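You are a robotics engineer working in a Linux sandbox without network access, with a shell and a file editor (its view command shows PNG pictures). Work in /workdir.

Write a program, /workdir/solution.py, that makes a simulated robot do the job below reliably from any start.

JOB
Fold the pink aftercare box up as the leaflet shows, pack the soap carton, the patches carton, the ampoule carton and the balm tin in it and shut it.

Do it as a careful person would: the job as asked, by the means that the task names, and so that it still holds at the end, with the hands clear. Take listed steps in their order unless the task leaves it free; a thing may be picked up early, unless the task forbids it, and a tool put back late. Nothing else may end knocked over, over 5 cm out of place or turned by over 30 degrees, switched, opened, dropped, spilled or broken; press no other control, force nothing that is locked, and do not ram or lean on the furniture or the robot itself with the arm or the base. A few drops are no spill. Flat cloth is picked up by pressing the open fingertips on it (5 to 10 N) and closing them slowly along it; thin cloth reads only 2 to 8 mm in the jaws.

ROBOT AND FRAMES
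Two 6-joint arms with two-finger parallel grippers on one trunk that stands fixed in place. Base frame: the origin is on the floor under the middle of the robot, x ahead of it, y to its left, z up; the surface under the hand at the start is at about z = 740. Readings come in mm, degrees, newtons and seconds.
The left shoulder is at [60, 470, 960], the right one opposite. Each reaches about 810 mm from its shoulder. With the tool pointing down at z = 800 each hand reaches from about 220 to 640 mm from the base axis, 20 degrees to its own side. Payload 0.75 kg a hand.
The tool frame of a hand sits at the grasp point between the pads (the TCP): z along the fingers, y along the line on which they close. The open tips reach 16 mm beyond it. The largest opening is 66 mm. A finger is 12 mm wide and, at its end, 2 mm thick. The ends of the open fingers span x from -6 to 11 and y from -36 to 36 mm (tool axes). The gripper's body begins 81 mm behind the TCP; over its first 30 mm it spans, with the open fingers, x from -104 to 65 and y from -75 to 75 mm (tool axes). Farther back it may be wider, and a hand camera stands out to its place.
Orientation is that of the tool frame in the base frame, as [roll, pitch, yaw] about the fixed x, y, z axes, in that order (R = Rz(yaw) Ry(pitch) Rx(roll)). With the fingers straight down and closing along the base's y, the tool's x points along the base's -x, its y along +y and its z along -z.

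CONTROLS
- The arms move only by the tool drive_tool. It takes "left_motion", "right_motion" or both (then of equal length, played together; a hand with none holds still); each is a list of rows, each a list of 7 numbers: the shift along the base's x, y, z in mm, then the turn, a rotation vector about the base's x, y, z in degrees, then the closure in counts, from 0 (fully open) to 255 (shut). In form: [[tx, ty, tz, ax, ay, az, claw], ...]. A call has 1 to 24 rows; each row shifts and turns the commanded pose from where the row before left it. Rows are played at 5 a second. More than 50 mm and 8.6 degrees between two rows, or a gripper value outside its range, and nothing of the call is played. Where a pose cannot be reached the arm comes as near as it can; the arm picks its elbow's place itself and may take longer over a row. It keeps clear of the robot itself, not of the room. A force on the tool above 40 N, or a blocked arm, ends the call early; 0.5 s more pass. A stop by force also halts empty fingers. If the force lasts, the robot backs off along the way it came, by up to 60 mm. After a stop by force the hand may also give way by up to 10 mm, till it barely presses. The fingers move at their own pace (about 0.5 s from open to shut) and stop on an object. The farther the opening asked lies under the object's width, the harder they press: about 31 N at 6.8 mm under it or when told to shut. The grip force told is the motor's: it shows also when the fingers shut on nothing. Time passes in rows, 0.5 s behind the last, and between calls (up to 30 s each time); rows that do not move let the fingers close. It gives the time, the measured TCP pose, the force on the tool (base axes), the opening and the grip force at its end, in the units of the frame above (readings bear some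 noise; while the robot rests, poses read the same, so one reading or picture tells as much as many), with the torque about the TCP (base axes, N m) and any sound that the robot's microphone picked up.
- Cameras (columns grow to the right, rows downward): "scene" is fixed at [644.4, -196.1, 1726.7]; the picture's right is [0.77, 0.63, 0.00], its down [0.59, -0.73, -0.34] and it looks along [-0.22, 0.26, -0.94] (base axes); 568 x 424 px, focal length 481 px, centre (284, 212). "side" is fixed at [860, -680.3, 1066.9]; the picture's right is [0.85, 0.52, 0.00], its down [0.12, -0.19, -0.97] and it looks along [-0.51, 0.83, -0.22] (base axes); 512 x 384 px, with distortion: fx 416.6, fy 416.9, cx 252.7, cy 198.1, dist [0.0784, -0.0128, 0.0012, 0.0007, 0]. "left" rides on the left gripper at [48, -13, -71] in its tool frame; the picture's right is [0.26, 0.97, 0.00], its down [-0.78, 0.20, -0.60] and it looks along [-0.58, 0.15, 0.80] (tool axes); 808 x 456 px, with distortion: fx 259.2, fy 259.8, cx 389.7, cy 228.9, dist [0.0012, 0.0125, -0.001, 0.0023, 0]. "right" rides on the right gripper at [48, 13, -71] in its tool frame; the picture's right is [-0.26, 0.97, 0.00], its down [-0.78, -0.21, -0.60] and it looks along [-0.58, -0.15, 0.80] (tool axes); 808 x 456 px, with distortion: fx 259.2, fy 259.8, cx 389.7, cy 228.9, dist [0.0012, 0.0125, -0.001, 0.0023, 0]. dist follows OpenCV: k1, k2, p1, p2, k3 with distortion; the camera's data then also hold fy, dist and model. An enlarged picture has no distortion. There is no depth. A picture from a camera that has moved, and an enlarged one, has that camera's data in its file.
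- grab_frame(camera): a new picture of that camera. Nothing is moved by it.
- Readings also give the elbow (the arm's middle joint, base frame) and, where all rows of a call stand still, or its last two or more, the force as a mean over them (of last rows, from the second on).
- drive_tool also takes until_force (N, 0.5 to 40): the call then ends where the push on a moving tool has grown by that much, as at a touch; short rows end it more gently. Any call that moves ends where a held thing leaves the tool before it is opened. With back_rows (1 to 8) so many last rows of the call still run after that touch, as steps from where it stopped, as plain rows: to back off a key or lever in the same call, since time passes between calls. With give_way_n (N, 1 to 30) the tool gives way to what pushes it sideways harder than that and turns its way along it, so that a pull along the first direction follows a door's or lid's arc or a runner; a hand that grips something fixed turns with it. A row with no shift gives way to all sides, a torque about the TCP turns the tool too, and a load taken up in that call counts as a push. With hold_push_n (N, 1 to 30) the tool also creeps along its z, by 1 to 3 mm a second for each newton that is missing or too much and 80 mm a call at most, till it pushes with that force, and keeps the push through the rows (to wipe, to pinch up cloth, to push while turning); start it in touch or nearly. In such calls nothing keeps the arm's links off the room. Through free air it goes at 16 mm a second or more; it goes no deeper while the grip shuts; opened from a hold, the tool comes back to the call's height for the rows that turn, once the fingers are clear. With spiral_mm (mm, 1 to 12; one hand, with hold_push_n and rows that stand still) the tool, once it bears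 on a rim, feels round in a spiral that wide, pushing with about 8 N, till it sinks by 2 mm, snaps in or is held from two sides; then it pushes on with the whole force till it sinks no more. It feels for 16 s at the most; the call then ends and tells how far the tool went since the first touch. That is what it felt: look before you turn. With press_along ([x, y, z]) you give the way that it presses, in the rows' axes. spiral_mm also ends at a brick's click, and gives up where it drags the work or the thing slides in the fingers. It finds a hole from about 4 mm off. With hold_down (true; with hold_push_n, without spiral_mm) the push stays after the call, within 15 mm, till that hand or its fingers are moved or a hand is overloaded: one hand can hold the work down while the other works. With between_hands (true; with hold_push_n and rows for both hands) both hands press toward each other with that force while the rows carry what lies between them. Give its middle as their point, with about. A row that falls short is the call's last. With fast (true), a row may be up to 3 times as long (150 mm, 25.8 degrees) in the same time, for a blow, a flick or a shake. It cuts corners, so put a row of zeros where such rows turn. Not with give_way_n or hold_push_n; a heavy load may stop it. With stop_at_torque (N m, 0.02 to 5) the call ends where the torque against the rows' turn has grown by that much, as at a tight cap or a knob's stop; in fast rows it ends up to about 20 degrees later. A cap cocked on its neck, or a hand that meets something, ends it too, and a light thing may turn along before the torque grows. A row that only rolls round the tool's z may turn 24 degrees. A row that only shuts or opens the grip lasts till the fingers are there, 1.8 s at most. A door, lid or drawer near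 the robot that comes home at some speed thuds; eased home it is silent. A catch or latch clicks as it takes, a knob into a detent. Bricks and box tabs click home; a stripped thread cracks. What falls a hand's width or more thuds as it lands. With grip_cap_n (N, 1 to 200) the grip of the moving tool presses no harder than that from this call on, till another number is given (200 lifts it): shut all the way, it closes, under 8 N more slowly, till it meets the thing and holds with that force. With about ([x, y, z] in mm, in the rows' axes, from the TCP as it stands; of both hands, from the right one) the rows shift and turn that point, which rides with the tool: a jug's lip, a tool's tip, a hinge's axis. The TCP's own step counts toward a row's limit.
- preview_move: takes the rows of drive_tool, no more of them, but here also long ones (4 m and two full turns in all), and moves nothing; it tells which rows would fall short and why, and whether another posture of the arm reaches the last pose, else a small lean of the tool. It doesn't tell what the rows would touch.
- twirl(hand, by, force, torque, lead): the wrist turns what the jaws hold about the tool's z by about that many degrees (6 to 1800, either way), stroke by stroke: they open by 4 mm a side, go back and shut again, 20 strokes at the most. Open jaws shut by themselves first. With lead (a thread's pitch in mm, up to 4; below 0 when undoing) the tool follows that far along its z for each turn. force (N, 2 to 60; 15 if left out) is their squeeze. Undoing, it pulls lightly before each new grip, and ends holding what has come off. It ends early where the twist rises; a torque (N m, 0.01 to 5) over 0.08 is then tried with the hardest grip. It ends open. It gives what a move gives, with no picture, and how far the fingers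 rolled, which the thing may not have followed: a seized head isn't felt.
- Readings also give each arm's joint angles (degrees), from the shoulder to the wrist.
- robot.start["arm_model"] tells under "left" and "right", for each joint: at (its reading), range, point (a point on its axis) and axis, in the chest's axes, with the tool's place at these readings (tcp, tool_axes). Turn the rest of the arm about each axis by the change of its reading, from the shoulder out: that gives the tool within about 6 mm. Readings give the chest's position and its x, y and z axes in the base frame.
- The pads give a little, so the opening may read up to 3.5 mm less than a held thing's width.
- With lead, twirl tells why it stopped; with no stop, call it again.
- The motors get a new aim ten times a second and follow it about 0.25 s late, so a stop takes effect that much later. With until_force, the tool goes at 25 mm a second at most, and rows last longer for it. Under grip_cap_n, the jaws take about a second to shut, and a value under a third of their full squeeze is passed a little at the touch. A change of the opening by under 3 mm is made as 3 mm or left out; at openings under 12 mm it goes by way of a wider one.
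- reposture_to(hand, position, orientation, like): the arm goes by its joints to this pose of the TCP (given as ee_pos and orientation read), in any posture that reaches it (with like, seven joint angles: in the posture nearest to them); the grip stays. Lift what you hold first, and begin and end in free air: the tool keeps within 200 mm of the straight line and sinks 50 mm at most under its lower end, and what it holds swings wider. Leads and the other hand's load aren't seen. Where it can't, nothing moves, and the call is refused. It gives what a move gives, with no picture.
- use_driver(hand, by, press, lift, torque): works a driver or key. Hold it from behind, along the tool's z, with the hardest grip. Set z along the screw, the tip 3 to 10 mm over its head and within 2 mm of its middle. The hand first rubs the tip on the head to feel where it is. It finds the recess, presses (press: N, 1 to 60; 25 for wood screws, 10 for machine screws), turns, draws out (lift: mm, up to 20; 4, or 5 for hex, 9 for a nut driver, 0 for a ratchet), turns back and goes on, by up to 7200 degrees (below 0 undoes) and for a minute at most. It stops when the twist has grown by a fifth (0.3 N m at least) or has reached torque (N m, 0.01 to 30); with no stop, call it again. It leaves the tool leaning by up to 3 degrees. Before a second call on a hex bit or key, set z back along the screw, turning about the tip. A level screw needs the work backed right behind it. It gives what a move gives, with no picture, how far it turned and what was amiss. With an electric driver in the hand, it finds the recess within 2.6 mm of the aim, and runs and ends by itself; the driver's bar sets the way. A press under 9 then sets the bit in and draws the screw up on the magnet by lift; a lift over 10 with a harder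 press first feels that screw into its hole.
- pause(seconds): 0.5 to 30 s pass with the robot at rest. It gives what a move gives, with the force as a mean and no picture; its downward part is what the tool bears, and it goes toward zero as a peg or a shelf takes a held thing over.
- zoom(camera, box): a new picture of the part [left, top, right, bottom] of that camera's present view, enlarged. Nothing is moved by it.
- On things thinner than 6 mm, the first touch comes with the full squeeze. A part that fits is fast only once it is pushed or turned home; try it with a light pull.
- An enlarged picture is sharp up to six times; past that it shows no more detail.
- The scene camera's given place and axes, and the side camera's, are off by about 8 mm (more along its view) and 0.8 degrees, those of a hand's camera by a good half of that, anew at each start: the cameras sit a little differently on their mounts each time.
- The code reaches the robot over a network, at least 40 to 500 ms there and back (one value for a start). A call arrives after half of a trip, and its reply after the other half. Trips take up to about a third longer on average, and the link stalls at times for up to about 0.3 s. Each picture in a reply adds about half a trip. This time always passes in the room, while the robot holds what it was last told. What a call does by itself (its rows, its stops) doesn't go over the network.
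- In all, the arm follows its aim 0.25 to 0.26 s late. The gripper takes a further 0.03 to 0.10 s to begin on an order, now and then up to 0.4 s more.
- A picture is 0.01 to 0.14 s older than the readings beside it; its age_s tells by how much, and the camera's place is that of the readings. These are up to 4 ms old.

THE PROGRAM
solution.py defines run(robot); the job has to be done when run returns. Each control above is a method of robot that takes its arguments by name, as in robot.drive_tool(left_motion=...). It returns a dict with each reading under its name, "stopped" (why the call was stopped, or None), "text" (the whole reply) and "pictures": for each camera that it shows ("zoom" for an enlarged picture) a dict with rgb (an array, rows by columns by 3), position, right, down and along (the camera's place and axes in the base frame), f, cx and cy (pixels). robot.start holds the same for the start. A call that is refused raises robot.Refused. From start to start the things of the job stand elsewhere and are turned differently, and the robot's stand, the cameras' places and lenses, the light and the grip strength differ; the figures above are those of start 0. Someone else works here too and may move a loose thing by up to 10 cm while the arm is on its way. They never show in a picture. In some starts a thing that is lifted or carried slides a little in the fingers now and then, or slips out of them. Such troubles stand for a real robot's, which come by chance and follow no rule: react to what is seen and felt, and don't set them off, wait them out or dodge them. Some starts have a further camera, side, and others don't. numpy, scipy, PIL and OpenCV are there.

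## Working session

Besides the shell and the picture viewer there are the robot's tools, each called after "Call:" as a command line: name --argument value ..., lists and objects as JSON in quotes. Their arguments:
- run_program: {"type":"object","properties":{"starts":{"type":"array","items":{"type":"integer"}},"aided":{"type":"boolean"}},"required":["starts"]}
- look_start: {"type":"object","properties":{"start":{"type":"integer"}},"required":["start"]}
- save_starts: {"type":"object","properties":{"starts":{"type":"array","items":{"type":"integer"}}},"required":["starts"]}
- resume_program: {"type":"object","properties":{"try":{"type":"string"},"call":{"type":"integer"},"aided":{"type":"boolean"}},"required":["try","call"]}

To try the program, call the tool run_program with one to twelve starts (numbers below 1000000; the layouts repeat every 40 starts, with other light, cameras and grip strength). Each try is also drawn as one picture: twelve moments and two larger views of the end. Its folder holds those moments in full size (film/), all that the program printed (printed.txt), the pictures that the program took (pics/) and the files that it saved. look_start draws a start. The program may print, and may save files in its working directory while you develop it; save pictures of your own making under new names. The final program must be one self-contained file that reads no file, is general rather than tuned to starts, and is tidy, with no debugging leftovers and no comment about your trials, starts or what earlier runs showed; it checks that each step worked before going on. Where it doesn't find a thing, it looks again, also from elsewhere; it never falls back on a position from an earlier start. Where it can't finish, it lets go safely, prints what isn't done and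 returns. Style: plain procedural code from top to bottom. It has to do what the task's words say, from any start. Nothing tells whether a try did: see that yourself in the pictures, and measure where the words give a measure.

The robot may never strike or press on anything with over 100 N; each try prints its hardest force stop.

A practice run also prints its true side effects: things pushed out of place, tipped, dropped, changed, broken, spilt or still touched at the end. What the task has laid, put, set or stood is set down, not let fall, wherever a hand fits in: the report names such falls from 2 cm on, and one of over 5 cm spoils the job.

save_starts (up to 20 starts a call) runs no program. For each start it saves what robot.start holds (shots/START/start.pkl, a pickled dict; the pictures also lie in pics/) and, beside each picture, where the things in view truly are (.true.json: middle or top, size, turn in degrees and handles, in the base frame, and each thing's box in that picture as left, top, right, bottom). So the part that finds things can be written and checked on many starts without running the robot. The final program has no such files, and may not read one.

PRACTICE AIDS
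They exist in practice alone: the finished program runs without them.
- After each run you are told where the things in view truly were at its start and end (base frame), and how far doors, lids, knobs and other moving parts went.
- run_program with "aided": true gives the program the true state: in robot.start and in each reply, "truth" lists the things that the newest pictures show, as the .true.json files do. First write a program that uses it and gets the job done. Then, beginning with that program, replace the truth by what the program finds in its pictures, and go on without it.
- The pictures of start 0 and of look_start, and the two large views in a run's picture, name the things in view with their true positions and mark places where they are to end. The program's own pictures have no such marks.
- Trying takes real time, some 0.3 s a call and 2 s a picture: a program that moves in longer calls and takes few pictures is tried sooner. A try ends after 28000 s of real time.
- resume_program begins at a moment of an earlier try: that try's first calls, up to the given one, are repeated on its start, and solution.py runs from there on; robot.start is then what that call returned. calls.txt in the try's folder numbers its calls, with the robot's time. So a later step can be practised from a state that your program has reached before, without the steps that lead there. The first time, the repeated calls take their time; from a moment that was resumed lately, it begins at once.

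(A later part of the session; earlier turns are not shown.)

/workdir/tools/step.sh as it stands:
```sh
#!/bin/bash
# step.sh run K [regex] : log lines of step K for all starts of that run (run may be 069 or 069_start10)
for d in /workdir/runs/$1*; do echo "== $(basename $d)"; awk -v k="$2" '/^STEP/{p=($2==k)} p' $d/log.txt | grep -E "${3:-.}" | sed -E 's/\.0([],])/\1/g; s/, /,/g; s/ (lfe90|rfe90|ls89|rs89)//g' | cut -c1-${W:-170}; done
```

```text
truly, parts that move: pink aftercare box front wall turns from 90 (shut) to 0 (open) degrees: -0 at the start, -0.1 to 91.6 on the way, 89.4 at the end; pink aftercare box back wall turns from 90 (shut) to 0 (open) degrees: -0 at the start, -3.3 to 90.5 on the way, 87.5 at the end; pink aftercare box right side turns from 90 (shut) to 0 (open) degrees: -0 at the start, -0 to 137.7 on the way, 89.6 at the end; pink aftercare box wall top turns from 90 (shut) to 0 (open) degrees: -0 at the start, -0.1 to 88.8 on the way, 87.5 at the end; pink aftercare box left side turns from 90 (shut) to 0 (open) degrees: -0 at the start, -0 to 140.4 on the way, 89.6 at the end; pink aftercare box right front ear turns from 90 (shut) to 0 (open) degrees: -0 at the start, -6.4 to 131.5 on the way, 89.6 at the end; pink aftercare box right back ear turns from 90 (shut) to 0 (open) degrees: 0 at the start, -6.4 to 145.4 on the way, 89.4 at the end; pink aftercare box inner wall turns from 90 (shut) to 0 (open) degrees: -0 at the start, -0.1 to 123.2 on the way, 91.7 at the end

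start 92: the program ran to its end; ended at 1704 s after 887 calls; force stops 0; side effects: none; picture: runs/095_start92/film.png
truly, at the start (base frame, mm): pink aftercare box middle [319.0, 168.0, 741.0], turned -21.0 degrees; soap carton middle [472.0, -82.0, 758.0], turned -58.0 degrees; pink aftercare box inside top [320.0, 170.0, 743.0], turned -21.0 degrees; patches carton middle [619.0, -107.0, 757.0], turned -58.0 degrees; ampoule carton middle [565.0, -23.0, 757.0], turned -58.0 degrees; balm tin middle [526.0, -166.0, 757.0], turned -58.0 degrees; pink aftercare box back wall middle [352.0, 254.0, 741.0], turned to -0.0 degrees (shut 90.0, open 0.0); pink aftercare box right back ear middle [456.0, 214.0, 741.0], turned to 0.0 degrees (shut 90.0, open 0.0); pink aftercare box right side middle [424.0, 129.0, 741.0], turned to -0.0 degrees (shut 90.0, open 0.0); pink aftercare box lid middle [382.0, 336.0, 741.0], turned to -0.0 degrees (shut 90.0, open 0.0); pink aftercare box right lid wing middle [478.0, 303.0, 741.0], turned to 0.0 degrees (shut 90.0, open 0.0); pink aftercare box left back ear middle [246.0, 293.0, 741.0], turned to 0.0 degrees (shut 90.0, open 0.0); pink aftercare box front wall middle [287.0, 82.0, 741.0], turned to -0.0 degrees (shut 90.0, open 0.0); pink aftercare box left side middle [214.0, 207.0, 741.0], turned to -0.0 degrees (shut 90.0, open 0.0); pink aftercare box right front ear middle [391.0, 42.0, 741.0], turned to -0.0 degrees (shut 90.0, open 0.0); pink aftercare box left lid wing middle [289.0, 374.0, 741.0], turned to 0.0 degrees (shut 90.0, open 0.0)
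truly, at the end (base frame, mm): pink aftercare box middle [339.0, 56.0, 741.0], turned -42.0 degrees; soap carton middle [337.0, 98.0, 753.0], turned -42.0 degrees; pink aftercare box inside top [340.0, 57.0, 743.0], turned -42.0 degrees; patches carton middle [392.0, 59.0, 752.0], turned -42.0 degrees; ampoule carton middle [356.0, 16.0, 752.0], turned -41.0 degrees; balm tin middle [299.0, 59.0, 752.0], turned -44.0 degrees; pink aftercare box left back ear middle [338.0, 142.0, 767.0], turned to 89.4 degrees (shut 90.0, open 0.0); pink aftercare box left lid wing middle [281.0, 113.0, 773.0], turned to 91.1 degrees (shut 90.0, open 0.0); pink aftercare box left side middle [274.0, 114.0, 767.0], turned to 89.6 degrees (shut 90.0, open 0.0); pink aftercare box back wall middle [384.0, 106.0, 767.0], turned to 87.5 degrees (shut 90.0, open 0.0); pink aftercare box lid middle [343.0, 61.0, 792.0], turned to 93.1 degrees (shut 90.0, open 0.0); pink aftercare box right back ear middle [424.0, 64.0, 767.0], turned to 89.4 degrees (shut 90.0, open 0.0); pink aftercare box left front ear middle [254.0, 47.0, 767.0], turned to 89.6 degrees (shut 90.0, open 0.0); pink aftercare box right front ear middle [339.0, -30.0, 767.0], turned to 89.6 degrees (shut 90.0, open 0.0); pink aftercare box wall top middle [296.0, 8.0, 792.0], turned to 92.2 degrees (shut 90.0, open 0.0); pink aftercare box lid flap middle [302.0, 14.0, 770.0], turned to 86.2 degrees (shut 90.0, open 0.0)
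truly, parts that move: pink aftercare box back wall turns from 90 (shut) to 0 (open) degrees: -0 at the start, -2 to 90.5 on the way, 87.5 at the end; pink aftercare box right back ear turns from 90 (shut) to 0 (open) degrees: 0 at the start, -17.2 to 145.8 on the way, 89.4 at the end; pink aftercare box right side turns from 90 (shut) to 0 (open) degrees: -0 at the start, -0 to 142 on the way, 89.6 at the end; pink aftercare box lid turns from 90 (shut) to 0 (open) degrees: -0 at the start, -0.5 to 93.2 on the way, 93.1 at the end; pink aftercare box right lid wing turns from 90 (shut) to 0 (open) degrees: 0 at the start, 0 to 146.7 on the way, 87.9 at the end; pink aftercare box left back ear turns from 90 (shut) to 0 (open) degrees: 0 at the start, -10.4 to 148.6 on the way, 89.4 at the end; pink aftercare box front wall turns from 90 (shut) to 0 (open) degrees: -0 at the start, -0.2 to 90.5 on the way, 89.5 at the end; pink aftercare box left side turns from 90 (shut) to 0 (open) degrees: -0 at the start, -0 to 139.6 on the way, 89.6 at the end
```

```bash
cd /workdir && mkdir -p keep && cp -r prog keep/prog095; python tools/catch2.py 095 | grep 'left wing' | cut -c1-400; python tools/tuck.py 095 | cut -c1-200; tools/step.sh 095_start88 5 | head -50; tools/step.sh 095_start88 15 | head -30
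```

```text
left wing 73:16>-1,-1@16/16 78:11>1,1@55/29 79:13>-1,24,-3,-3@23/23 83:17>1,0@56/29 85:15>-1,24,-2,-2@21/21 86:16>-5,-42@-/24 87:16>-2,-2@11/11 87:16>-1,24,-3,-3@32/32 88:17>1,1@59/? 89:18>-1,-1@20/20 90:16>1,1@58/31 91:15>0,24,-2,-2@22/22 92:15>-1,24,-3,-3@23/24
t73 rear 71(2) 65(-0) 63(-2) 62(-3) 61(-4) slide -8 bw=90(90) lid=59(58) fl=52(52) | r y -3 -2 -0 0 1 2 2 1 1 1 -2 -2 z 0 2 4 4 1 0 1 -1 -1 
t78 rear 75(7) 69(1) 67(-1) 67(-2) 66(-2) slide -8 bw=91(90) lid=59(59) fl=51(52) | r y -2 -0 1 1 2 2 2 3 2 1 1 z -1 -0 3 0 1 1 -2 -2 
t79 rear 68(-0) 60(-0) 59(-2) 57(-4) 56(-5) slide -8 bw=91(90) lid=56(56) fl=50(50) | r y -0 -2 2 2 3 4 4 3 3 3 2 2 z 1 0 5 3 -0 1 1 -1 -1 
t83 rear 76(7) 81(-2) 79(-3) 78(-4) 76(-6) slide -11 bw=90(90) lid=60(58) fl=50(51) | r y -2 -4 -1 -0 1 2 2 3 2 -2 -2 z 0 2 3 3 3 1 -2 -2 
t85 rear 71(2) 62(-0) 62(-0) 62(-1) 62(-1) slide -6 bw=91(90) lid=58(58) fl=53(54) | r y -1 -0 1 0 3 3 2 2 1 -0 -0 z -0 1 3 0 1 -0 -2 -2 
t86 rear 68(-1) 61(-1) 60(-3) 58(-5) 60(-3) slide -6 bw=89(90) lid=57(55) fl=51(51) | r y -2 -3 0 0 2 3 3 1 2 2 -1 -1 z -2 -4 4 2 -2 0 -0 -2 -2 
t87 rear 69(1) 64(-1) 63(-1) 63(-2) 64(-1) slide -4 bw=91(90) lid=58(59) fl=50(51) | r y -1 -3 -1 0 -0 2 -0 1 2 1 -1 -1 z -1 -0 5 -2 2 0 0 -2 -2 
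t88 rear 73(4) slide -31 bw=82(90) lid=51(34) fl=63(56) | r y z 
t88 rear 70(1) 59(-2) 56(-5) 52(-9) 56(-5) slide -1 bw=92(90) lid=44(46) fl=55(56) | r y -2 -2 1 0 2 0 0 -0 -0 0 -2 -2 z 1 6 1 3 1 0 2 -0 -0 
t89 rear 72(3) 65(-0) 64(-1) 64(-2) 65(-0) slide -6 bw=91(90) lid=59(59) fl=50(51) | r y -3 -4 -1 1 1 2 2 1 2 2 -0 -0 z -0 0 4 2 -2 1 1 -2 -2 
t90 rear 75(7) 69(-0) 69(0) 69(0) 69(0) slide -6 bw=92(90) lid=57(59) fl=54(55) | r y 0 0 1 1 2 2 1 1 2 2 1 1 z 0 2 5 1 -1 -1 -0 -1 -1 
t91 rear 69(0) 61(-1) 60(-1) 60(-2) 59(-3) slide -6 bw=88(90) lid=61(58) fl=52(52) | r y 1 -0 2 2 2 2 2 2 3 3 -0 -0 z 2 4 2 2 0 -0 1 -2 -2 
t92 rear 69(1) 62(-1) 61(-2) 60(-3) 58(-5) slide -9 bw=92(90) lid=59(61) fl=48(49) | r y 0 -0 1 1 2 4 3 3 -1 -1 z -0 2 2 2 3 -1 -1 
== 095_start88
STEP 5 roll the front wall in call 309 t 759
 look 312 slide_blank l   109/1.00/1.1 [379,122,-31] err [-21,-8,-1] nudge 0.2 
   slide_blank 317 ->  
 look 320 arrange l   113/1.00/1.2 [372,102,-31] err [-20,-8,-1] nudge 0.2 wt=8(1)
 look 324 pin l   155/0.99/0.8 [371,101,-31] err [-21,-9,-1] nudge 0.4 
 look 329 fold_front r  direct 145/0.97/1.1 [384,115,-29] err [-9,6,1] nudge 0.1 ls=77(77) rs=78(79) lfe=77(77) rfe=78(78) fw=-1(nan) wt=7(nan) iw=43(48)
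   ~ lift_front 335 bw2 iw48 rfe78 fw52 ls77 rs78 lfe77 [393,109,-30,2]
 look 339 fold_front r   124/0.96/1.4 [387,114,-28] err [-6,5,2] nudge 0.1 ls=76(77) rs=79(78) lfe=80(nan) rfe=80(78) fw=21(nan) wt=1(1) iw=55(48)
PRINT 348 Could not roll the front wall in: the right hand cannot reach a pose
 look 359 find_box l   276/0.97/0.5 [370,103,-31] err [-21,-7,-1] nudge 0.2 ls=80(80) rs=79(80) lfe=80(79) rfe=80(79) fw=45(nan) wt=49(1) iw=9(53)
 look 363 pin l   166/0.99/0.8 [370,102,-30] err [-21,-8,-0] nudge 0.4 fw=45(50) iw=9(53)
 look 368 fold_front r   172/0.96/1.5 [384,116,-29] err [-7,6,1] nudge 0.1 ls=76(80) rs=79(80) lfe=80(79) rfe=79(nan) fw=45(nan) wt=42(1) iw=17(53)
PRINT 376 Could not roll the front wall in: the right hand cannot reach a pose
 look 387 find_box l   278/0.98/0.5 [369,104,-31] err [-20,-8,-1] nudge 0.2 ls=79(80) rs=79(80) lfe=80(79) rfe=81(79) fw=48(nan) wt=41(1) iw=16(54)
 look 391 pin l   157/0.99/0.8 [369,103,-31] err [-20,-9,-1] nudge 0.4 iw=16(54)
 look 396 fold_front r   135/0.93/1.7 [381,116,-29] err [-8,5,1] nudge 0.1 ls=76(80) rs=80(80) lfe=80(nan) rfe=78(nan) fw=46(51) wt=50(1) iw=10(54)
   roll_front 411 ->  
 look 416 press_tabs_home l   224/0.97/0.4 [371,106,-30] err [-18,-5,0] nudge 0.4 
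   land_on_ridge 419 left -61 -> -60 
   land_on_ridge 424 left -61.5 -> -60.5 
   land_on_ridge 429 left -59.5 -> -58.5 
   land_on_ridge 434 left -63.5 -> -62.5 
   land_on_ridge 441 left -58 -> -59.6 
   land_on_ridge 443 left -65 -> -64 
   ~ press_tabs_home 455 iw102 fw89 wt72 ls88 rs88 [376,113,-30,0]
   press_tabs_home 457 ->  
 look 460 fold_front r   87/0.89/1.7 [362,114,-28] err [-19,-6,1] nudge 0.3 ls=76(83) rs=81(83) lfe=80(82) rfe=80(82) fw=66(52) wt=55(41) iw=65(71)
 look 463 pin l   164/0.98/0.8 [365,110,-29] err [-16,-10,0] nudge 0.6 fw=66(52) wt=55(41) iw=65(71)
 look 468 fold_front r   89/0.95/1.9 [370,119,-28] err [-13,-0,1] nudge 0.1 ls=79(83) rs=82(83) lfe=80(82) rfe=80(nan) fw=59(nan) wt=54(41) iw=64(70)
   roll_front 480 ->  
 look 485 press_tabs_home l   229/0.96/0.4 [364,108,-29] err [-18,-9,1] nudge 0.6 
   land_on_ridge 488 left -61 -> -60 
  TEXT 491 ['heard: click,click']
   ~ press_tabs_home 494 fw90 wt90 iw90 [382,117,-30,1]
   press_tabs_home 496 ->  
 look 499 fold_front r   101/0.98/2.0 [375,121,-28] err [-6,6,2] nudge 0.1 ls=89(89) rs=90(89) lfe=89(90) rfe=89(90) fw=91(89) wt=84(89) iw=96(90)
== 095_start88
STEP 15 shut the lid call 1033 t 2498
 look 1038 hold_front r   86/0.98/1.4 [316,24,-47] err [-7,5,1] nudge 0.0 
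 look 1049 shut_lid r  direct 253/0.85/0.7 [347,53,-42] err [-6,7,1] nudge 0.3 fl=54(56)
 look 1053 shut_lid l   214/0.96/0.8 [333,39,-44] err [-20,-7,-1] nudge 0.3 bw=41(40) lid=-2(-1) fl=56(56)
 look 1056 shut_lid l   212/0.97/0.8 [333,39,-44] err [-20,-7,-1] nudge 0.3 bw=41(40) lid=-3(-1) fl=57(56)
   ~ swing_lid_over 1065 wt79 fw90 iw100 bw90 lid34 lbe90 rbe90 lw91 [342,34,-45,0]
 look 1069 swing_lid_over r  direct 167/0.73/0.7 [335,41,-43] err [-6,7,2] nudge 0.2 bw=82(90) lid=51(34) fl=63(56)
PRINT 1069 Could not shut the lid: the lid has slipped from under the left hand
 look 1079 find_box l   276/0.94/0.7 [301,2,-45] err [-18,-10,-1] nudge 0.2 bw=50(47) lid=15(17) fl=55(56)
 look 1085 hold_front r   84/0.99/1.2 [313,17,-43] err [-6,5,1] nudge 0.0 
 look 1096 shut_lid r   259/0.88/0.7 [346,57,-42] err [-5,8,1] nudge 0.4 fl=58(56)
 look 1100 shut_lid l   261/0.96/0.8 [330,40,-44] err [-21,-9,-1] nudge 0.4 bw=47(46) lid=14(16) fl=56(56)
 look 1103 shut_lid l   251/0.96/0.7 [331,41,-44] err [-20,-8,-1] nudge 0.3 bw=47(46) lid=14(16) fl=55(56)
   ~ swing_lid_over 1112 wt79 fw90 iw100 bw90 lid50 lbe90 rbe90 fl56 [343,38,-44,0]
 look 1116 swing_lid_over r   183/0.90/0.7 [337,44,-43] err [-7,6,1] nudge 0.1 bw=92(90) lid=44(46) fl=55(56)
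   swing_lid_over 1116 ->  
   ~ tuck_flap 1129 wt79 bw88 iw100 fl85 fw90 lid94 lbe91 rbe91 [343,38,-43,0]
   tuck_flap 1131 ->  
 look 1135 shut_lid l   94/0.91/2.0 [326,31,-45] err [-17,-6,-2] nudge 0.1 bw=81(88) lid=98(95) fl=85(85)
 look 1139 settle_front r   148/0.95/0.8 [337,46,-43] err [-6,9,0] nudge 0.5 iw=95(100)
   land_on_ridge 1144 right -61 -> -58.0 
   ~ settle_front 1147 wt92 iw89 fw90 fl83 lid95 lw90 ls90 rw89 [343,37,-43,0]
 look 1152 shut_lid l   67/0.94/2.3 [326,30,-44] err [-17,-7,-1] nudge 0.0 wt=80(92) bw=86(88) lid=94(95) fl=85(nan)
END call 1153 t 2779
   ~ end 1154 lbe90 lw90 ls90 bw88 lid95 wt92 rbe90 rs90 [343,37,-43,0]
```

```bash
cd /workdir && sed -n 1,150p prog/f_front.py; sed -n 196,270p prog/f_front.py
```

```text
# ---------------------------------------------------------------- the ears

EARS_PLACE = (383, 114, -30)   # where the box lies while its front ears are folded
FRONT_PLACE = (370, 99, -30)   # and while its front wall is

# For each ear: its corner of the box, the hand that folds it, how that hand leans inward along x
# and along y, and the height of its tip (each at the start and at the end), and how far it bends the ear.
EARS = {'right front ear': ((1, -1), 'right', (4, -14), (8, 20), (13, 19), 132),
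        'left front ear': ((-1, -1), 'right', (-9, -14), (3, 20), (15, 21), 132),
        'left back ear': ((-1, 1), 'left', (4, -14), (8, 33), (11, 22), 138),
        'right back ear': ((1, 1), 'left', (4, -14), (8, 33), (11, 22), 138)}


def ear_pose(name, angle, height, push=0):
    """The outer finger lies against the ear near its end."""
    (sx, sy), _, x_leans, y_leans, _, _ = EARS[name]
    z = lean(-sx * np.interp(angle, (60, 130), x_leans), -sy * np.interp(angle, (0, 70), y_leans))
    along = np.array([-sx * sind(angle), sy * cosd(angle), 0])
    normal = np.array([sx * cosd(angle), sy * sind(angle), 0])
    bulk = np.array([(side * (5 + 0.32 * back), -sx * y, -back) for back in (0, 30) for side in (-1, 1)
                     for y in (0.1 * back, 2 + 0.47 * back)]) @ tool_axes(z, (0, -1, 0)).T
    tip = np.array([sx * 88.5, sy * 63.3, height]) + 45 * along + (1.2 - (bulk @ normal).min()) * normal
    return pose(tip, z, (0, -1, 0), 30, -sx, -push * normal)


def fold_ear(name):
    """Swings an ear in till it stays across the box. The finger rises on the way, which keeps the ear off the floor."""
    (sx, sy), hand, _, _, (low, high), goal = EARS[name]
    for _ in range(5):
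        approach(hand, lambda: pose((sx * 55, sy * 65 - 25, 125), lean(0, -sy * 8), (0, -1, 0), OPEN), around(name, 50))
        angle = state['angles'][name]
        if angle > 70:
            return
        start = np.clip(angle - 15, -18, 50)
        swing = [ear_pose(name, now, np.interp(now - angle, (0, 70), (low, high)), np.interp(now - angle, (0, 20, 70), (0, 1, 2)))
                 for now in np.linspace(angle, goal, 9)]
        go(**{hand: [ear_pose(name, start, 85), ear_pose(name, start, low)]})
        go(40, **{hand: swing[:6]})
        if np.linalg.norm(off_aim(hand)[:2]) < 12:
            go(40, **{hand: swing[6:]})
            wait(5)
            go(60, **{hand: [ear_pose(name, now, high) for now in (110, 90, 70, 55)] + [ear_pose(name, 55, 90)]})
            state['angles'][name] = 70.0
        else:
            go(60, **{hand: swing[4::-1] + [ear_pose(name, start, 85)]})
        resync(hand)
    raise Trouble(f'the {name} does not stay in')


def pin(hand, spot, z, x=(0, -1, 0)):
    """The shut fingers hold the floor down at this spot."""
    def at(up, press=0, width=0):
        return pose((*spot, CARD + 2 + up), z, x, width, push=-press * UP)

    before = state['box']
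    approach(hand, lambda: at(110, width=OPEN))
    if box_shift(before) > 20:
        raise Trouble('the box has been moved')
    go(**{hand: [at(95)] * 5 + [at(12)]})
    go(25, **{hand: [at(0), at(0, 20)]})


def unpin(hand):
    go(**{hand: arms[hand]['aim']._replace(load=np.zeros(6))})
    rise(hand, 95)


def fold_front_ears():
    arrange(*EARS_PLACE, 10)
    pin('left', (-5, 45), lean(10, -22))
    fold_ear('right front ear')
    fold_ear('left front ear')
    park('right')
    unpin('left')


# ---------------------------------------------------------------- the front wall

GRIP_X = np.array([33.0, 0, 0])   # the right hand works on the front wall to the right of its middle
HOLD = 15                         # and holds it at this height, once it stands
FRONT = ('front wall', 'wall top', 'inner wall')


def slope(angle):
    """The direction that rises from the box's y axis by this angle."""
    return np.array([0, cosd(angle), sind(angle)])


def wall_point(wall, r):
    return GRIP_X + (0, -66.5, 1.2) + r * slope(180 - wall)


def front_point(wall, total, r):
    """The point on the inner wall's outer face, r from its crease; total is the sum of the three creases."""
    top = np.interp(total - wall, (60, 120, 170), (8, 22, 55))
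    return wall_point(wall, 51.2) + 6.8 * slope(180 - wall - top) + r * slope(180 - total) + 1.2 * slope(270 - total)


def front_angles():
    return state['angles']['front wall'], sum(state['angles'][name] for name in FRONT)


def front_stage(creases, sides=76, ears=80):
    return dict(zip(FRONT, creases)) | {'left side': sides, 'right side': sides, 'left front ear': ears, 'right front ear': ears}


# how the front may stand before it is rolled in, or after it has sprung back
ROLLED_IN = front_stage((90, 84, 96), 89, 89)
FRONT_STAGES = [front_stage((wall, top, inner)) for wall in (0, 14, 27, 40, 52)
                for top, inner in ((2, 20), (4, 42), (6, 62), (25, 65), (45, 65), (50, 10))] + [
    front_stage((65, 55, 65)), front_stage((78, 75, 90), 85, 85), ROLLED_IN]


def look_at_front():
    approach('right', lambda: pose((15, -115, 135), lean(0, 12), (-1, 0, 0), OPEN), FRONT_STAGES)
    return front_angles()


def wall_pose(height, down=0, width=9, squeeze=0, least=5):
    """The right hand's fingers stand on either side of the doubled front wall, as upright as its reach allows."""
    tip = GRIP_X + (0, -63, height)
    distance = np.linalg.norm((in_base(state['box'], tip) - SHOULDER['right'])[:2])
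    tilt = max(least, np.interp(distance, (587, 642), (2, 17)))
    return pose(tip, lean(0, tilt), (-1, 0, 0), width, push=(0, 0.2 * down, -down), squeeze=squeeze)


def hold_front():
    """The right hand takes the box by its doubled front wall."""
    approach('right', lambda: wall_pose(130, width=OPEN))
    go(right=wall_pose(80, width=30))
    go(60, right=wall_pose(HOLD, width=30))
    go(30, cap=14, right=[wall_pose(HOLD, squeeze=SHUT)] * 5)
    if not 4 < reading('right', 'gripper_width') < 13:
        raise Trouble('the front wall is not in the hand')


def slanting_pose(tip, tilt, width, finger, push=(0, 0, 0), back=0):
    """The right hand's fingers point toward the lid, and a little to the left, which avoids the wrist's singularity."""
    aside = np.interp(tilt, (12, 32), (0, 25))
    z = cosd(aside) * lean(0, tilt) - (sind(aside), 0, 0)
    return pose(tip - back * z, z, (-1, 0, 0), width, finger, push)


def lift_front():
    """The near finger bears on the hook close to its crease, and lifts the front wall off the table by friction."""
    def at(wall, off=0, back=0, inward=0, lift=0):
        push = inward * slope(-wall) + lift * slope(90 - wall)
        return slanting_pose(front_point(wall, wall + hook, 4) - (0, off, 0), 50, OPEN, -1, push, back)
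def land_on_ridge(hand, at, y):
    """Sets the shut tips on the doubled wall at this y, by the poses at(). Returns the aim that brought them there."""
    aim = y + 1
    for _ in range(3):
        go(60, **{hand: at(aim, 68)})
        go(25, **{hand: [at(aim, 56), at(aim, 54, 5)]})
        miss = tip_now(hand)[1] - y
        if abs(miss) < 2:
            break
        aim -= 0.8 * miss
    return aim


def press_tabs_home():
    """While the right hand pinches the doubled wall, the left presses on its ridge till both tabs have clicked.

    The hard pinch brings the tabs over their slots; they sink in as it eases.
    """
    aside, pinch = pose((-120, 0, 115), lean(21, -10), (0, -1, 0)), arms['right']['aim']
    unpin('left')
    go(left=[aside, aside._replace(width=OPEN)])
    state['angles'].update(front_stage((90, 60, 119), 88, 89))
    look('left')
    state['angles'].update(ROLLED_IN)
    go(left=[aside, ridge_pose(-60, 90)])
    for y in (-61, -61.5, -59.5, -63.5, -58, -65):
        aim = land_on_ridge('left', ridge_pose, y)
        for _ in range(3):
            if state['clicks'] < 2 and tip_now('left')[2] > 48:
                go(30, cap=200, right=[pinch] * 10)
                go(25, left=ridge_pose(aim, 54, 26))
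                go(30, right=[pinch._replace(width=reading('right', 'gripper_width') + 5, squeeze=0)] * 15)
        if state['clicks'] >= 2:
            break
    go(30, right=[pinch._replace(width=40, load=np.zeros(6), squeeze=0)] * 2)
    wait(4)
    go(left=[ridge_pose(aim, 56), ridge_pose(aim, 90), aside])
    rise('right', 90)


def crease_front():
    """Bends the inner wall to a hook."""
    park('right')
    fold_flat('inner wall', 54, lambda: arrange(*EARS_PLACE, 26), 0.5)


def fold_front():
    """Raises the front wall, and rolls the hook in till its tabs hold."""
    for tries in range(5):
        wall, total = front_angles()
        if wall > 80 and total > 240 and (state['clicks'] >= 2 or tries == 4):
            return
        if wall < 12 and total - wall < 42:
            crease_front()
        if wall < 60:
            arrange(*FRONT_PLACE, 12)
        pin('left', (-22, 55), lean(10, -25))
        wall, total = look_at_front()
        if wall < 18 and (wall >= 12 or total - wall >= 42):
            lift_front()
            wall, total = look_at_front()
        if wall < 18:
            unpin('left')
            continue
        if wall > 80 and total > 240:
            hold_front()
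        else:
            state['clicks'] = 0
            roll_front()
        press_tabs_home()
        look_at_front()
    raise Trouble('the front wall does not hold')
```

View /workdir/runs/095_start89/film.png

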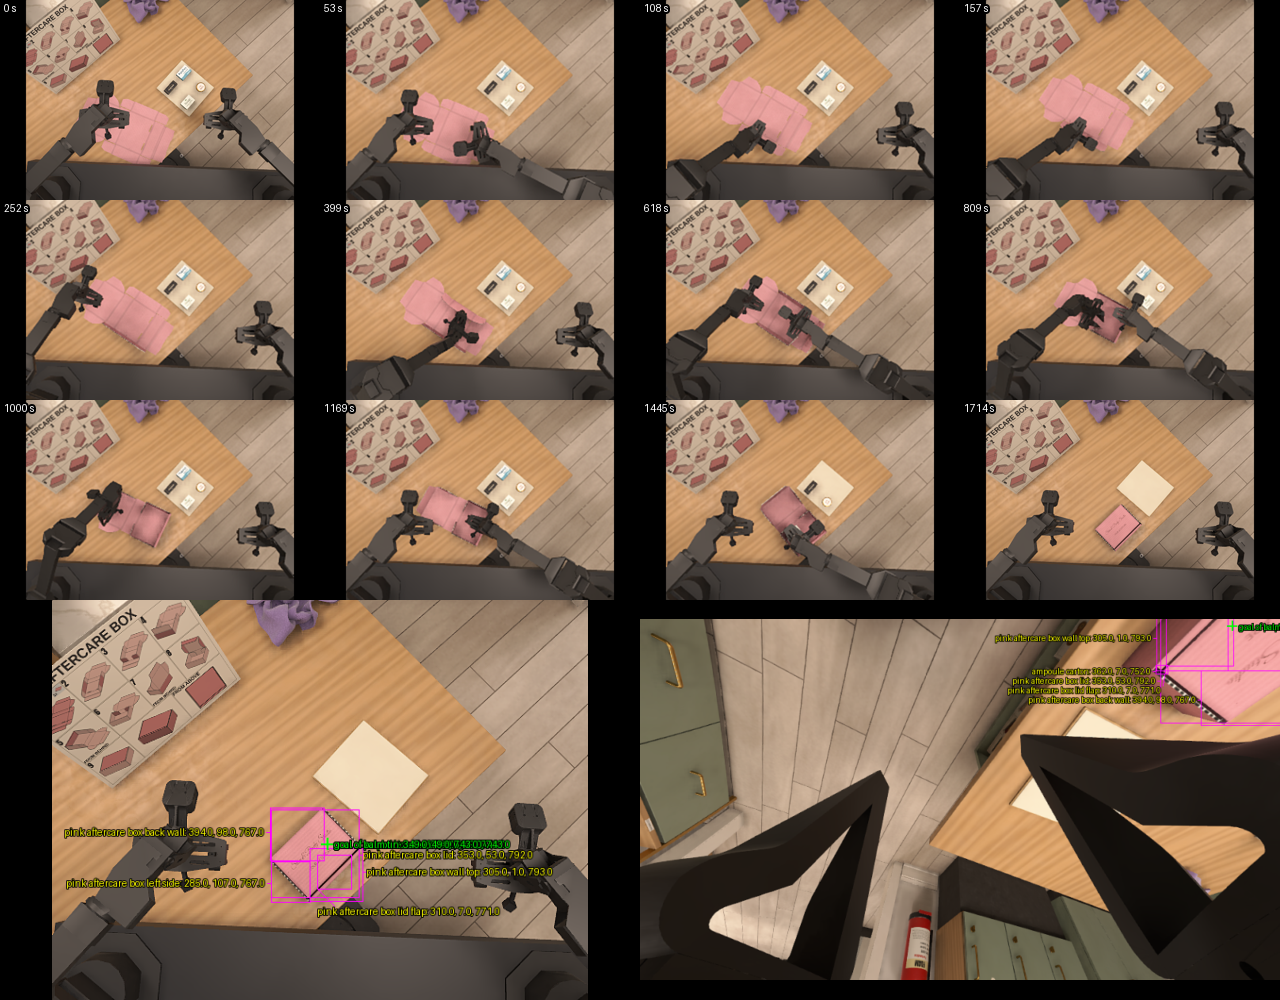

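```bash
cd /workdir && ls && wc -l prog/*.py && diff -r prog keep/prog095 && cat tools/build.py
```

```text
exp
keep
log.txt
pics
prog
runs
shots
solution.py
src
src_exp
start0
tools
   271 prog/a_geometry.py
   209 prog/b_vision.py
   295 prog/c_motion.py
   213 prog/d_looking.py
   250 prog/e_flat.py
   267 prog/f_front.py
   132 prog/g_back.py
   159 prog/h_items.py
   240 prog/i_pack.py
   127 prog/j_shut.py
    71 prog/z_run.py
  2234 total
# usage: build.py [final] [last=N] [from=runs/X/st_K.pkl] [nowatch] [extra.py ...] -> solution.py
import sys,glob,zlib,base64,pickle
src=''.join(open(f).read() for f in sorted(glob.glob('/workdir/prog/[a-z]_*.py'))); A=sys.argv[1:]
if 'final' not in A:
    src+='\n'+open('/workdir/tools/dbg.py').read()
    for a in A:
        if a.startswith('last='): src+='LAST=%s\n'%a[5:]
        elif a=='nowatch': src+='WATCH=False\n'
        elif a.startswith('from='): b=open(a[5:],'rb').read(); s=pickle.loads(b); src+='BLOB[%r]=%r\n'%(tuple(s[5]['left_ee_pos']+s[5]['right_ee_pos']),base64.b64encode(zlib.compress(b))); print(a,'resume at call',s[1])
        else: src+=open(a).read()
open('/workdir/solution.py','w').write(src)
exec(compile(src,'solution.py','exec'),{})
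```

```bash
cd /workdir && cat prog/z_run.py prog/d_looking.py
```

```text
# ---------------------------------------------------------------- the job

TRIES = 6
STEPS = [('find the blank', calibrate),
         ('fold the left side up', fold_left_side),
         ('fold the right side up', fold_right_side),
         ('fold the front ears in', fold_front_ears),
         ('crease the inner wall', crease_front),
         ('roll the front wall in', fold_front),
         ('fold the back ears in', fold_back_ears),
         ('crease the wings', fold_wings),
         ('crease the flap', fold_flap),
         ('fold the back wall up', raise_back),
         ('find the items', find_items),
         *[(f'pack the {name}', partial(pack, name)) for name in ITEMS],
         ('shut the lid', shut_lid)]


def ease_off():
    """Takes the load off both hands, and puts a held item back where it was taken."""
    go(40, **{hand: [arms[hand]['aim']] * 3 for hand in HANDS})
    name = arms['right']['holds']
    if name:
        rise('right', 90)
        travel('right', grip_pose(name, state['items'][name], 80))
        set_down(state['items'][name])


def withdraw(hand):
    here = arms[hand]['aim']
    here = here._replace(width=min(OPEN, here.width + 20))
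    if here.p[2] < TABLE + 200:
        go(40, **{hand: [here] * 5 + [here._replace(p=here.p - 55 * here.R[:, 2])]})
    rise(hand, 150)
    park(hand)


def let_go():
    """Takes the hands clear of the box, the upper one first."""
    hands = sorted(HANDS, key=lambda hand: -reading(hand, 'ee_pos')[2])
    for move in (ease_off, partial(withdraw, hands[0]), partial(withdraw, hands[1])):
        for hand in HANDS:
            take_stock(hand)
        with suppress(Trouble, state['robot'].Refused):
            move()


def attempt(name, step):
    """Does one step; after trouble it lets go, finds the box anew and tries again."""
    for tries in range(TRIES):
        try:
            if tries and state['calibrated']:
                park('right')
                find_box('left', state['guesses'])
                park('left')
            step()
            return True
        except (Trouble, state['robot'].Refused) as trouble:
            print(f'Could not {name}: {trouble}')
            let_go()
    return False


def run(robot):
    start_up(robot)
    for number, (name, step) in enumerate(STEPS):
        if not attempt(name, step):
            print('Not done:', '; '.join(name for name, _ in STEPS[number:]))
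            return


# ---------------------------------------------------------------- looking with the hands

# The finger on the tool's +y side, with y counted from half the opening: three straight stretches
# of its outline as the hand's camera sees it (both ends, and the way out), and its bulk.
FINGER_OUTLINE = [((9.2, 2.5, 14), (13.2, 11.1, -6), (1, 0.3, 0.3)),
                  ((6.9, -0.5, 16), (1.1, -0.5, 16), (0, -1, 0.3)),
                  ((-1.9, -0.2, 13), (-16.7, 3.8, -29), (-0.5, -1, 0))]
FINGER_BULK = np.array([(8.8, -0.5, 16), (-0.8, -0.5, 16), (8.8, 1.6, 16), (18, 22, -30), (-17, 4, -30),
                        (-23, 5.5, -47), (-23, 26, -47), (24, 26, -47)])


def hand_view(hand):
    """A new picture from this hand's camera, with the fingers and what they hold taken out of it."""
    picture = state['robot'].grab_frame(camera=hand)['pictures'][hand]
    p, R = chain(arms[hand]['model'], true_joints(hand))[:2]
    R_mount, t_mount = arms[hand]['mount']
    view = make_view(picture, R @ R_mount, p + R @ t_mount)
    half = reading(hand, 'gripper_width') / 2
    bulks = [(FINGER_BULK + (0, half, 0)) * (1, finger, 1) for finger in (1, -1)]
    if arms[hand]['holds']:
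        bulks.append(np.array([TIP + (x, y, z) for x in (-40, 40) for y in (-half - 3, half + 3) for z in (-15, 10)]))
    mask = np.zeros(view['open'].shape, np.uint8)
    for points in bulks:
        pixels = to_pixels(view, (points - t_mount) @ R_mount)[0]
        cv2.fillConvexPoly(mask, cv2.convexHull(np.round(pixels).astype(np.int32)), 1)
    hide(view, mask)
    view['clear'] = 1.0 - cv2.dilate(mask, np.ones((5, 5), np.uint8))
    return view


def fit_mount(hand):
    """Finds how the camera sits on the hand from the outline of the open fingers. Returns whether they showed well."""
    wait(0.5)
    view = hand_view(hand)
    points, along, outward = [], [], []
    for finger in (1, -1):
        for a, b, out in FINGER_OUTLINE:
            line = (np.linspace(a, b, 11) + (0, OPEN / 2, 0)) * (1, finger, 1)
            points += list(line)
            along += [unit(line[1] - line[0])] * len(line)
            outward += [np.multiply(out, (1, finger, 1))] * len(line)
    points, along, outward = np.array(points), np.array(along), np.array(outward)
    R0, t0 = arms[hand]['mount']
    normals = edge_normals(view, (points - t0) @ R0, along @ R0, outward @ R0)[2]
    shifts = np.mgrid[-16:17:2, -16:17:2, -16:17:2].reshape(3, -1).T
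    pixels = to_pixels(view, (points - t0 - shifts[:, None]) @ R0)[0]
    light = np.log(view['light'] + 20)
    contrast = np.clip(sample(light, pixels + 4 * normals) - sample(light, pixels - 4 * normals), -1, 0.8)
    change = np.r_[shifts[contrast.sum(1).argmax()], np.zeros(3)]
    stiffness = 1 / np.array([5, 5, 5, 0.3, 0.3, 0.3]) ** 2
    for reach in (7, 4, 3, 3):
        R, t = rotation(np.radians(change[3:])) @ R0, t0 + change[:3]
        pixels, _, normals = edge_normals(view, (points - t) @ R, along @ R, outward @ R)
        offset, rise = find_steps(-view['light'], np.ones_like(light), pixels, normals, reach)
        gradient = normal_gradient(view, (points - t) @ R, normals) @ R.T
        J = -np.c_[gradient, np.radians(np.cross(points - t, gradient))]
        step, _, miss = robust_step(J, offset, 1.0 * (rise > 25), reach, stiffness, change)
        change += step
    if np.mean((rise > 25) & (np.abs(miss) < 1)) < 0.8:
        return False
    arms[hand]['mount'] = rotation(np.radians(change[3:])) @ R0, t0 + change[:3]
    return True


def facing_pose(hand, target, distance, forward, sideways, roll):
    """The pose whose camera has this point in the clear, at that distance.

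    The fingers lean away from the shoulder and to the left by these angles, and are rolled about their line.
    """
    outward = unit((target - SHOULDER[hand]) * (1, 1, 0))
    z = np.array([outward, np.cross(UP, outward), UP]).T @ lean(forward, sideways)
    R = tool_axes(z, turned(UP, roll) @ -outward)
    eye = target - distance * R @ unit((-0.28, 0, 1))
    return Pose(eye - R @ (48, 0, -71), R, OPEN, np.zeros(6), 0)


def box_is_held():
    return reading('right', 'grip_force') > 4 and reading('right', 'gripper_width') > 4 and not arms['right']['holds']


def weigh_in(hand, fit, still):
    """Refines the estimate by one sighting of the box, which must lie flat on the table.

    still says that the box has not been touched since the last look. Returns whether the sighting made sense.
    """
    R, t = fit['box']
    if not still:
        forget(PLACE, (30, 30, 15))
    box = state['box'] if still else flat_frame(t[0], t[1], yaw_of(R))
    p, _, J, _ = chain(arms[hand]['model'], true_joints(hand))
    H = np.zeros((6, 27))
    H[:, OFFSETS[hand]] = H[:, NUDGES[hand]] = np.vstack([np.radians(J[:3] + np.cross(J[3:].T, t - p).T), J[3:]])
    H[[0, 1, 5], PLACE] = -np.eye(3)
    miss = np.r_[t - box[1], np.degrees(rotation_vector(R @ box[0].T))]
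    axes = np.kron(np.eye(2), R)
    # a box that is held by its front wall may rock by some degrees about that wall's ridge
    rocking = box_is_held() * axes @ (0, 2.9, 3.3, 3, 0, 0)
    noise = 0.25 * axes @ fit['covariance'] @ axes.T + np.outer(rocking, rocking) + np.diag([0.1] * 3 + [0.005] * 3)
    trust = np.linalg.inv(H @ state['covariance'] @ H.T + noise)
    if miss @ trust @ miss > 60:
        return still and weigh_in(hand, fit, False)
    gain = state['covariance'] @ H.T @ trust
    state['estimate'][PLACE] = *box[1][:2], yaw_of(box[0])
    state['estimate'] -= gain @ miss
    state['covariance'] -= gain @ H @ state['covariance']
    state['box'] = flat_frame(*state['estimate'][PLACE])
    return True


def creases_for(name, angle, share=0.1):
    """The creases' angles when a panel has been folded till it stays at this angle.

    The inner wall hangs on two creases, which share the angle. A side that is folded far bends its ears back.
    """
    if name == 'inner wall':
        return {'wall top': share * angle, name: (1 - share) * angle}
    if name.endswith('side'):
        return {name: angle} | {name.replace('side', f'{end} ear'): min(0, 1.3 * (77 - angle)) for end in ('front', 'back')}
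    return {name: angle}


def fold_of(name):
    return state['angles'][name] + state['angles']['wall top'] * (name == 'inner wall')


def around(name, span):
    """Guesses at how far a panel is folded, this much to either side of what was last known."""
    angle = fold_of(name)
    return [creases_for(name, guess, share) for guess in np.arange(max(min(0, angle), angle - span), angle + span + 1, 10)
            for share in ((0.1, 0.8) if name == 'inner wall' else (1,))]


def see_box(view, guesses, shift, turn, sway):
    """Searches the view for the box, and fits it from each guess at its doubtful creases."""
    angles = state['angles']
    doubtful = [name for name in angles if any(name in guess for guess in guesses)]
    box = search_box(view, state['box'], angles, shift, turn, doubtful) if shift else state['box']
    spreads = {name: 2.0 if abs(angles[name]) > 3 else 0.7 for name in angles} | dict.fromkeys(doubtful, 6.0)
    fits = [fit_box(view, box, angles | guess, spreads, sway) for guess in [{}, *guesses]]
    return max(fits, key=lambda fit: fit['score'])


def look(hand, guesses=(), still=False):
    """Finds the box and the doubtful creases with this hand's camera. Returns whether it did."""
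    state['guesses'] = guesses or state['guesses']
    wait(0.5)
    view = hand_view(hand)
    sway = (5.0, 3.0) if box_is_held() else (3.0, 1.0) if state['calibrated'] else (12.0, 4.0)
    fits = []
    for shift, turn, enough in ((12, 5, 0.88), (0, 0, 0.7), (125, 45, 0.7)):
        fits.append(see_box(view, guesses, shift, turn, sway))
        for fit in sorted(fits, key=lambda fit: -fit['score']):
            if fit['found'] >= 30 and fit['share'] > enough and fit['sure'] < 5 and weigh_in(hand, fit, still):
                state['angles'] = fit['angles']
                return True
    return False


# distance, forward lean, sideways lean and roll for looks from afar
FAR_VIEWS = {'left': [(340, 0, 0, -20), (260, 0, 30, -70), (340, 20, -30, -70), (280, 0, 15, 20), (300, 20, -30, -35)],
             'right': [(260, 20, 0, 35), (340, 35, 30, 35), (300, 30, -15, 0), (260, 35, 15, -20)]}


def far_views(hand):
    """Takes the hand to each of its views from afar that it can reach."""
    for view in FAR_VIEWS[hand]:
        target = state['box'][1] + state['box'][0] @ ((0, 30, 0) if hand == 'left' else (20, -20, 0))
        target = facing_pose(hand, target + 70 * UP * (state['angles']['back wall'] > 15), *view)
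        if within_reach(hand, target):
            travel(hand, target)
            yield


def find_box(hand, guesses=()):
    """Looks for the box from afar, from one place after another."""
    rise(hand, 150)
    if not any(look(hand, guesses) for _ in far_views(hand)):
        raise Trouble('the box is not to be seen')


def box_shift(frame):
    """How far the box lies from this frame, in mm; a degree of turn counts as 2 mm."""
    return max(np.linalg.norm(state['box'][1] - frame[1]), 2 * abs(yaw_of(frame[0].T @ state['box'][0])))


def approach(hand, hover, guesses=(), still=False):
    """Takes the hand to hover(), a pose over the box, and looks, till the box lies where it was thought."""
    for _ in range(4):
        before = state['box']
        travel(hand, hover())
        if not look(hand, guesses, still):
            break
        if box_shift(before) < 20:
            return
    raise Trouble('the box is not to be seen from near')


def calibrate():
    """Finds the blank, how each camera sits on its hand, and the offsets of the joints."""
    state.update(box=flat_frame(340, 125, -45), calibrated=False)
    for hand in HANDS:
        if not any(fit_mount(hand) for _ in far_views(hand)):
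            raise Trouble(f'the {hand} camera does not make out its fingers')
        seen = 0
        for _ in far_views(hand):
            seen += look(hand, still=seen > 0 or hand == 'right')
        park(hand)
        if seen < 2:
            raise Trouble(f'the {hand} camera does not find the blank')
        forget(OFFSETS[hand], np.zeros(6))
    state['calibrated'] = True
```

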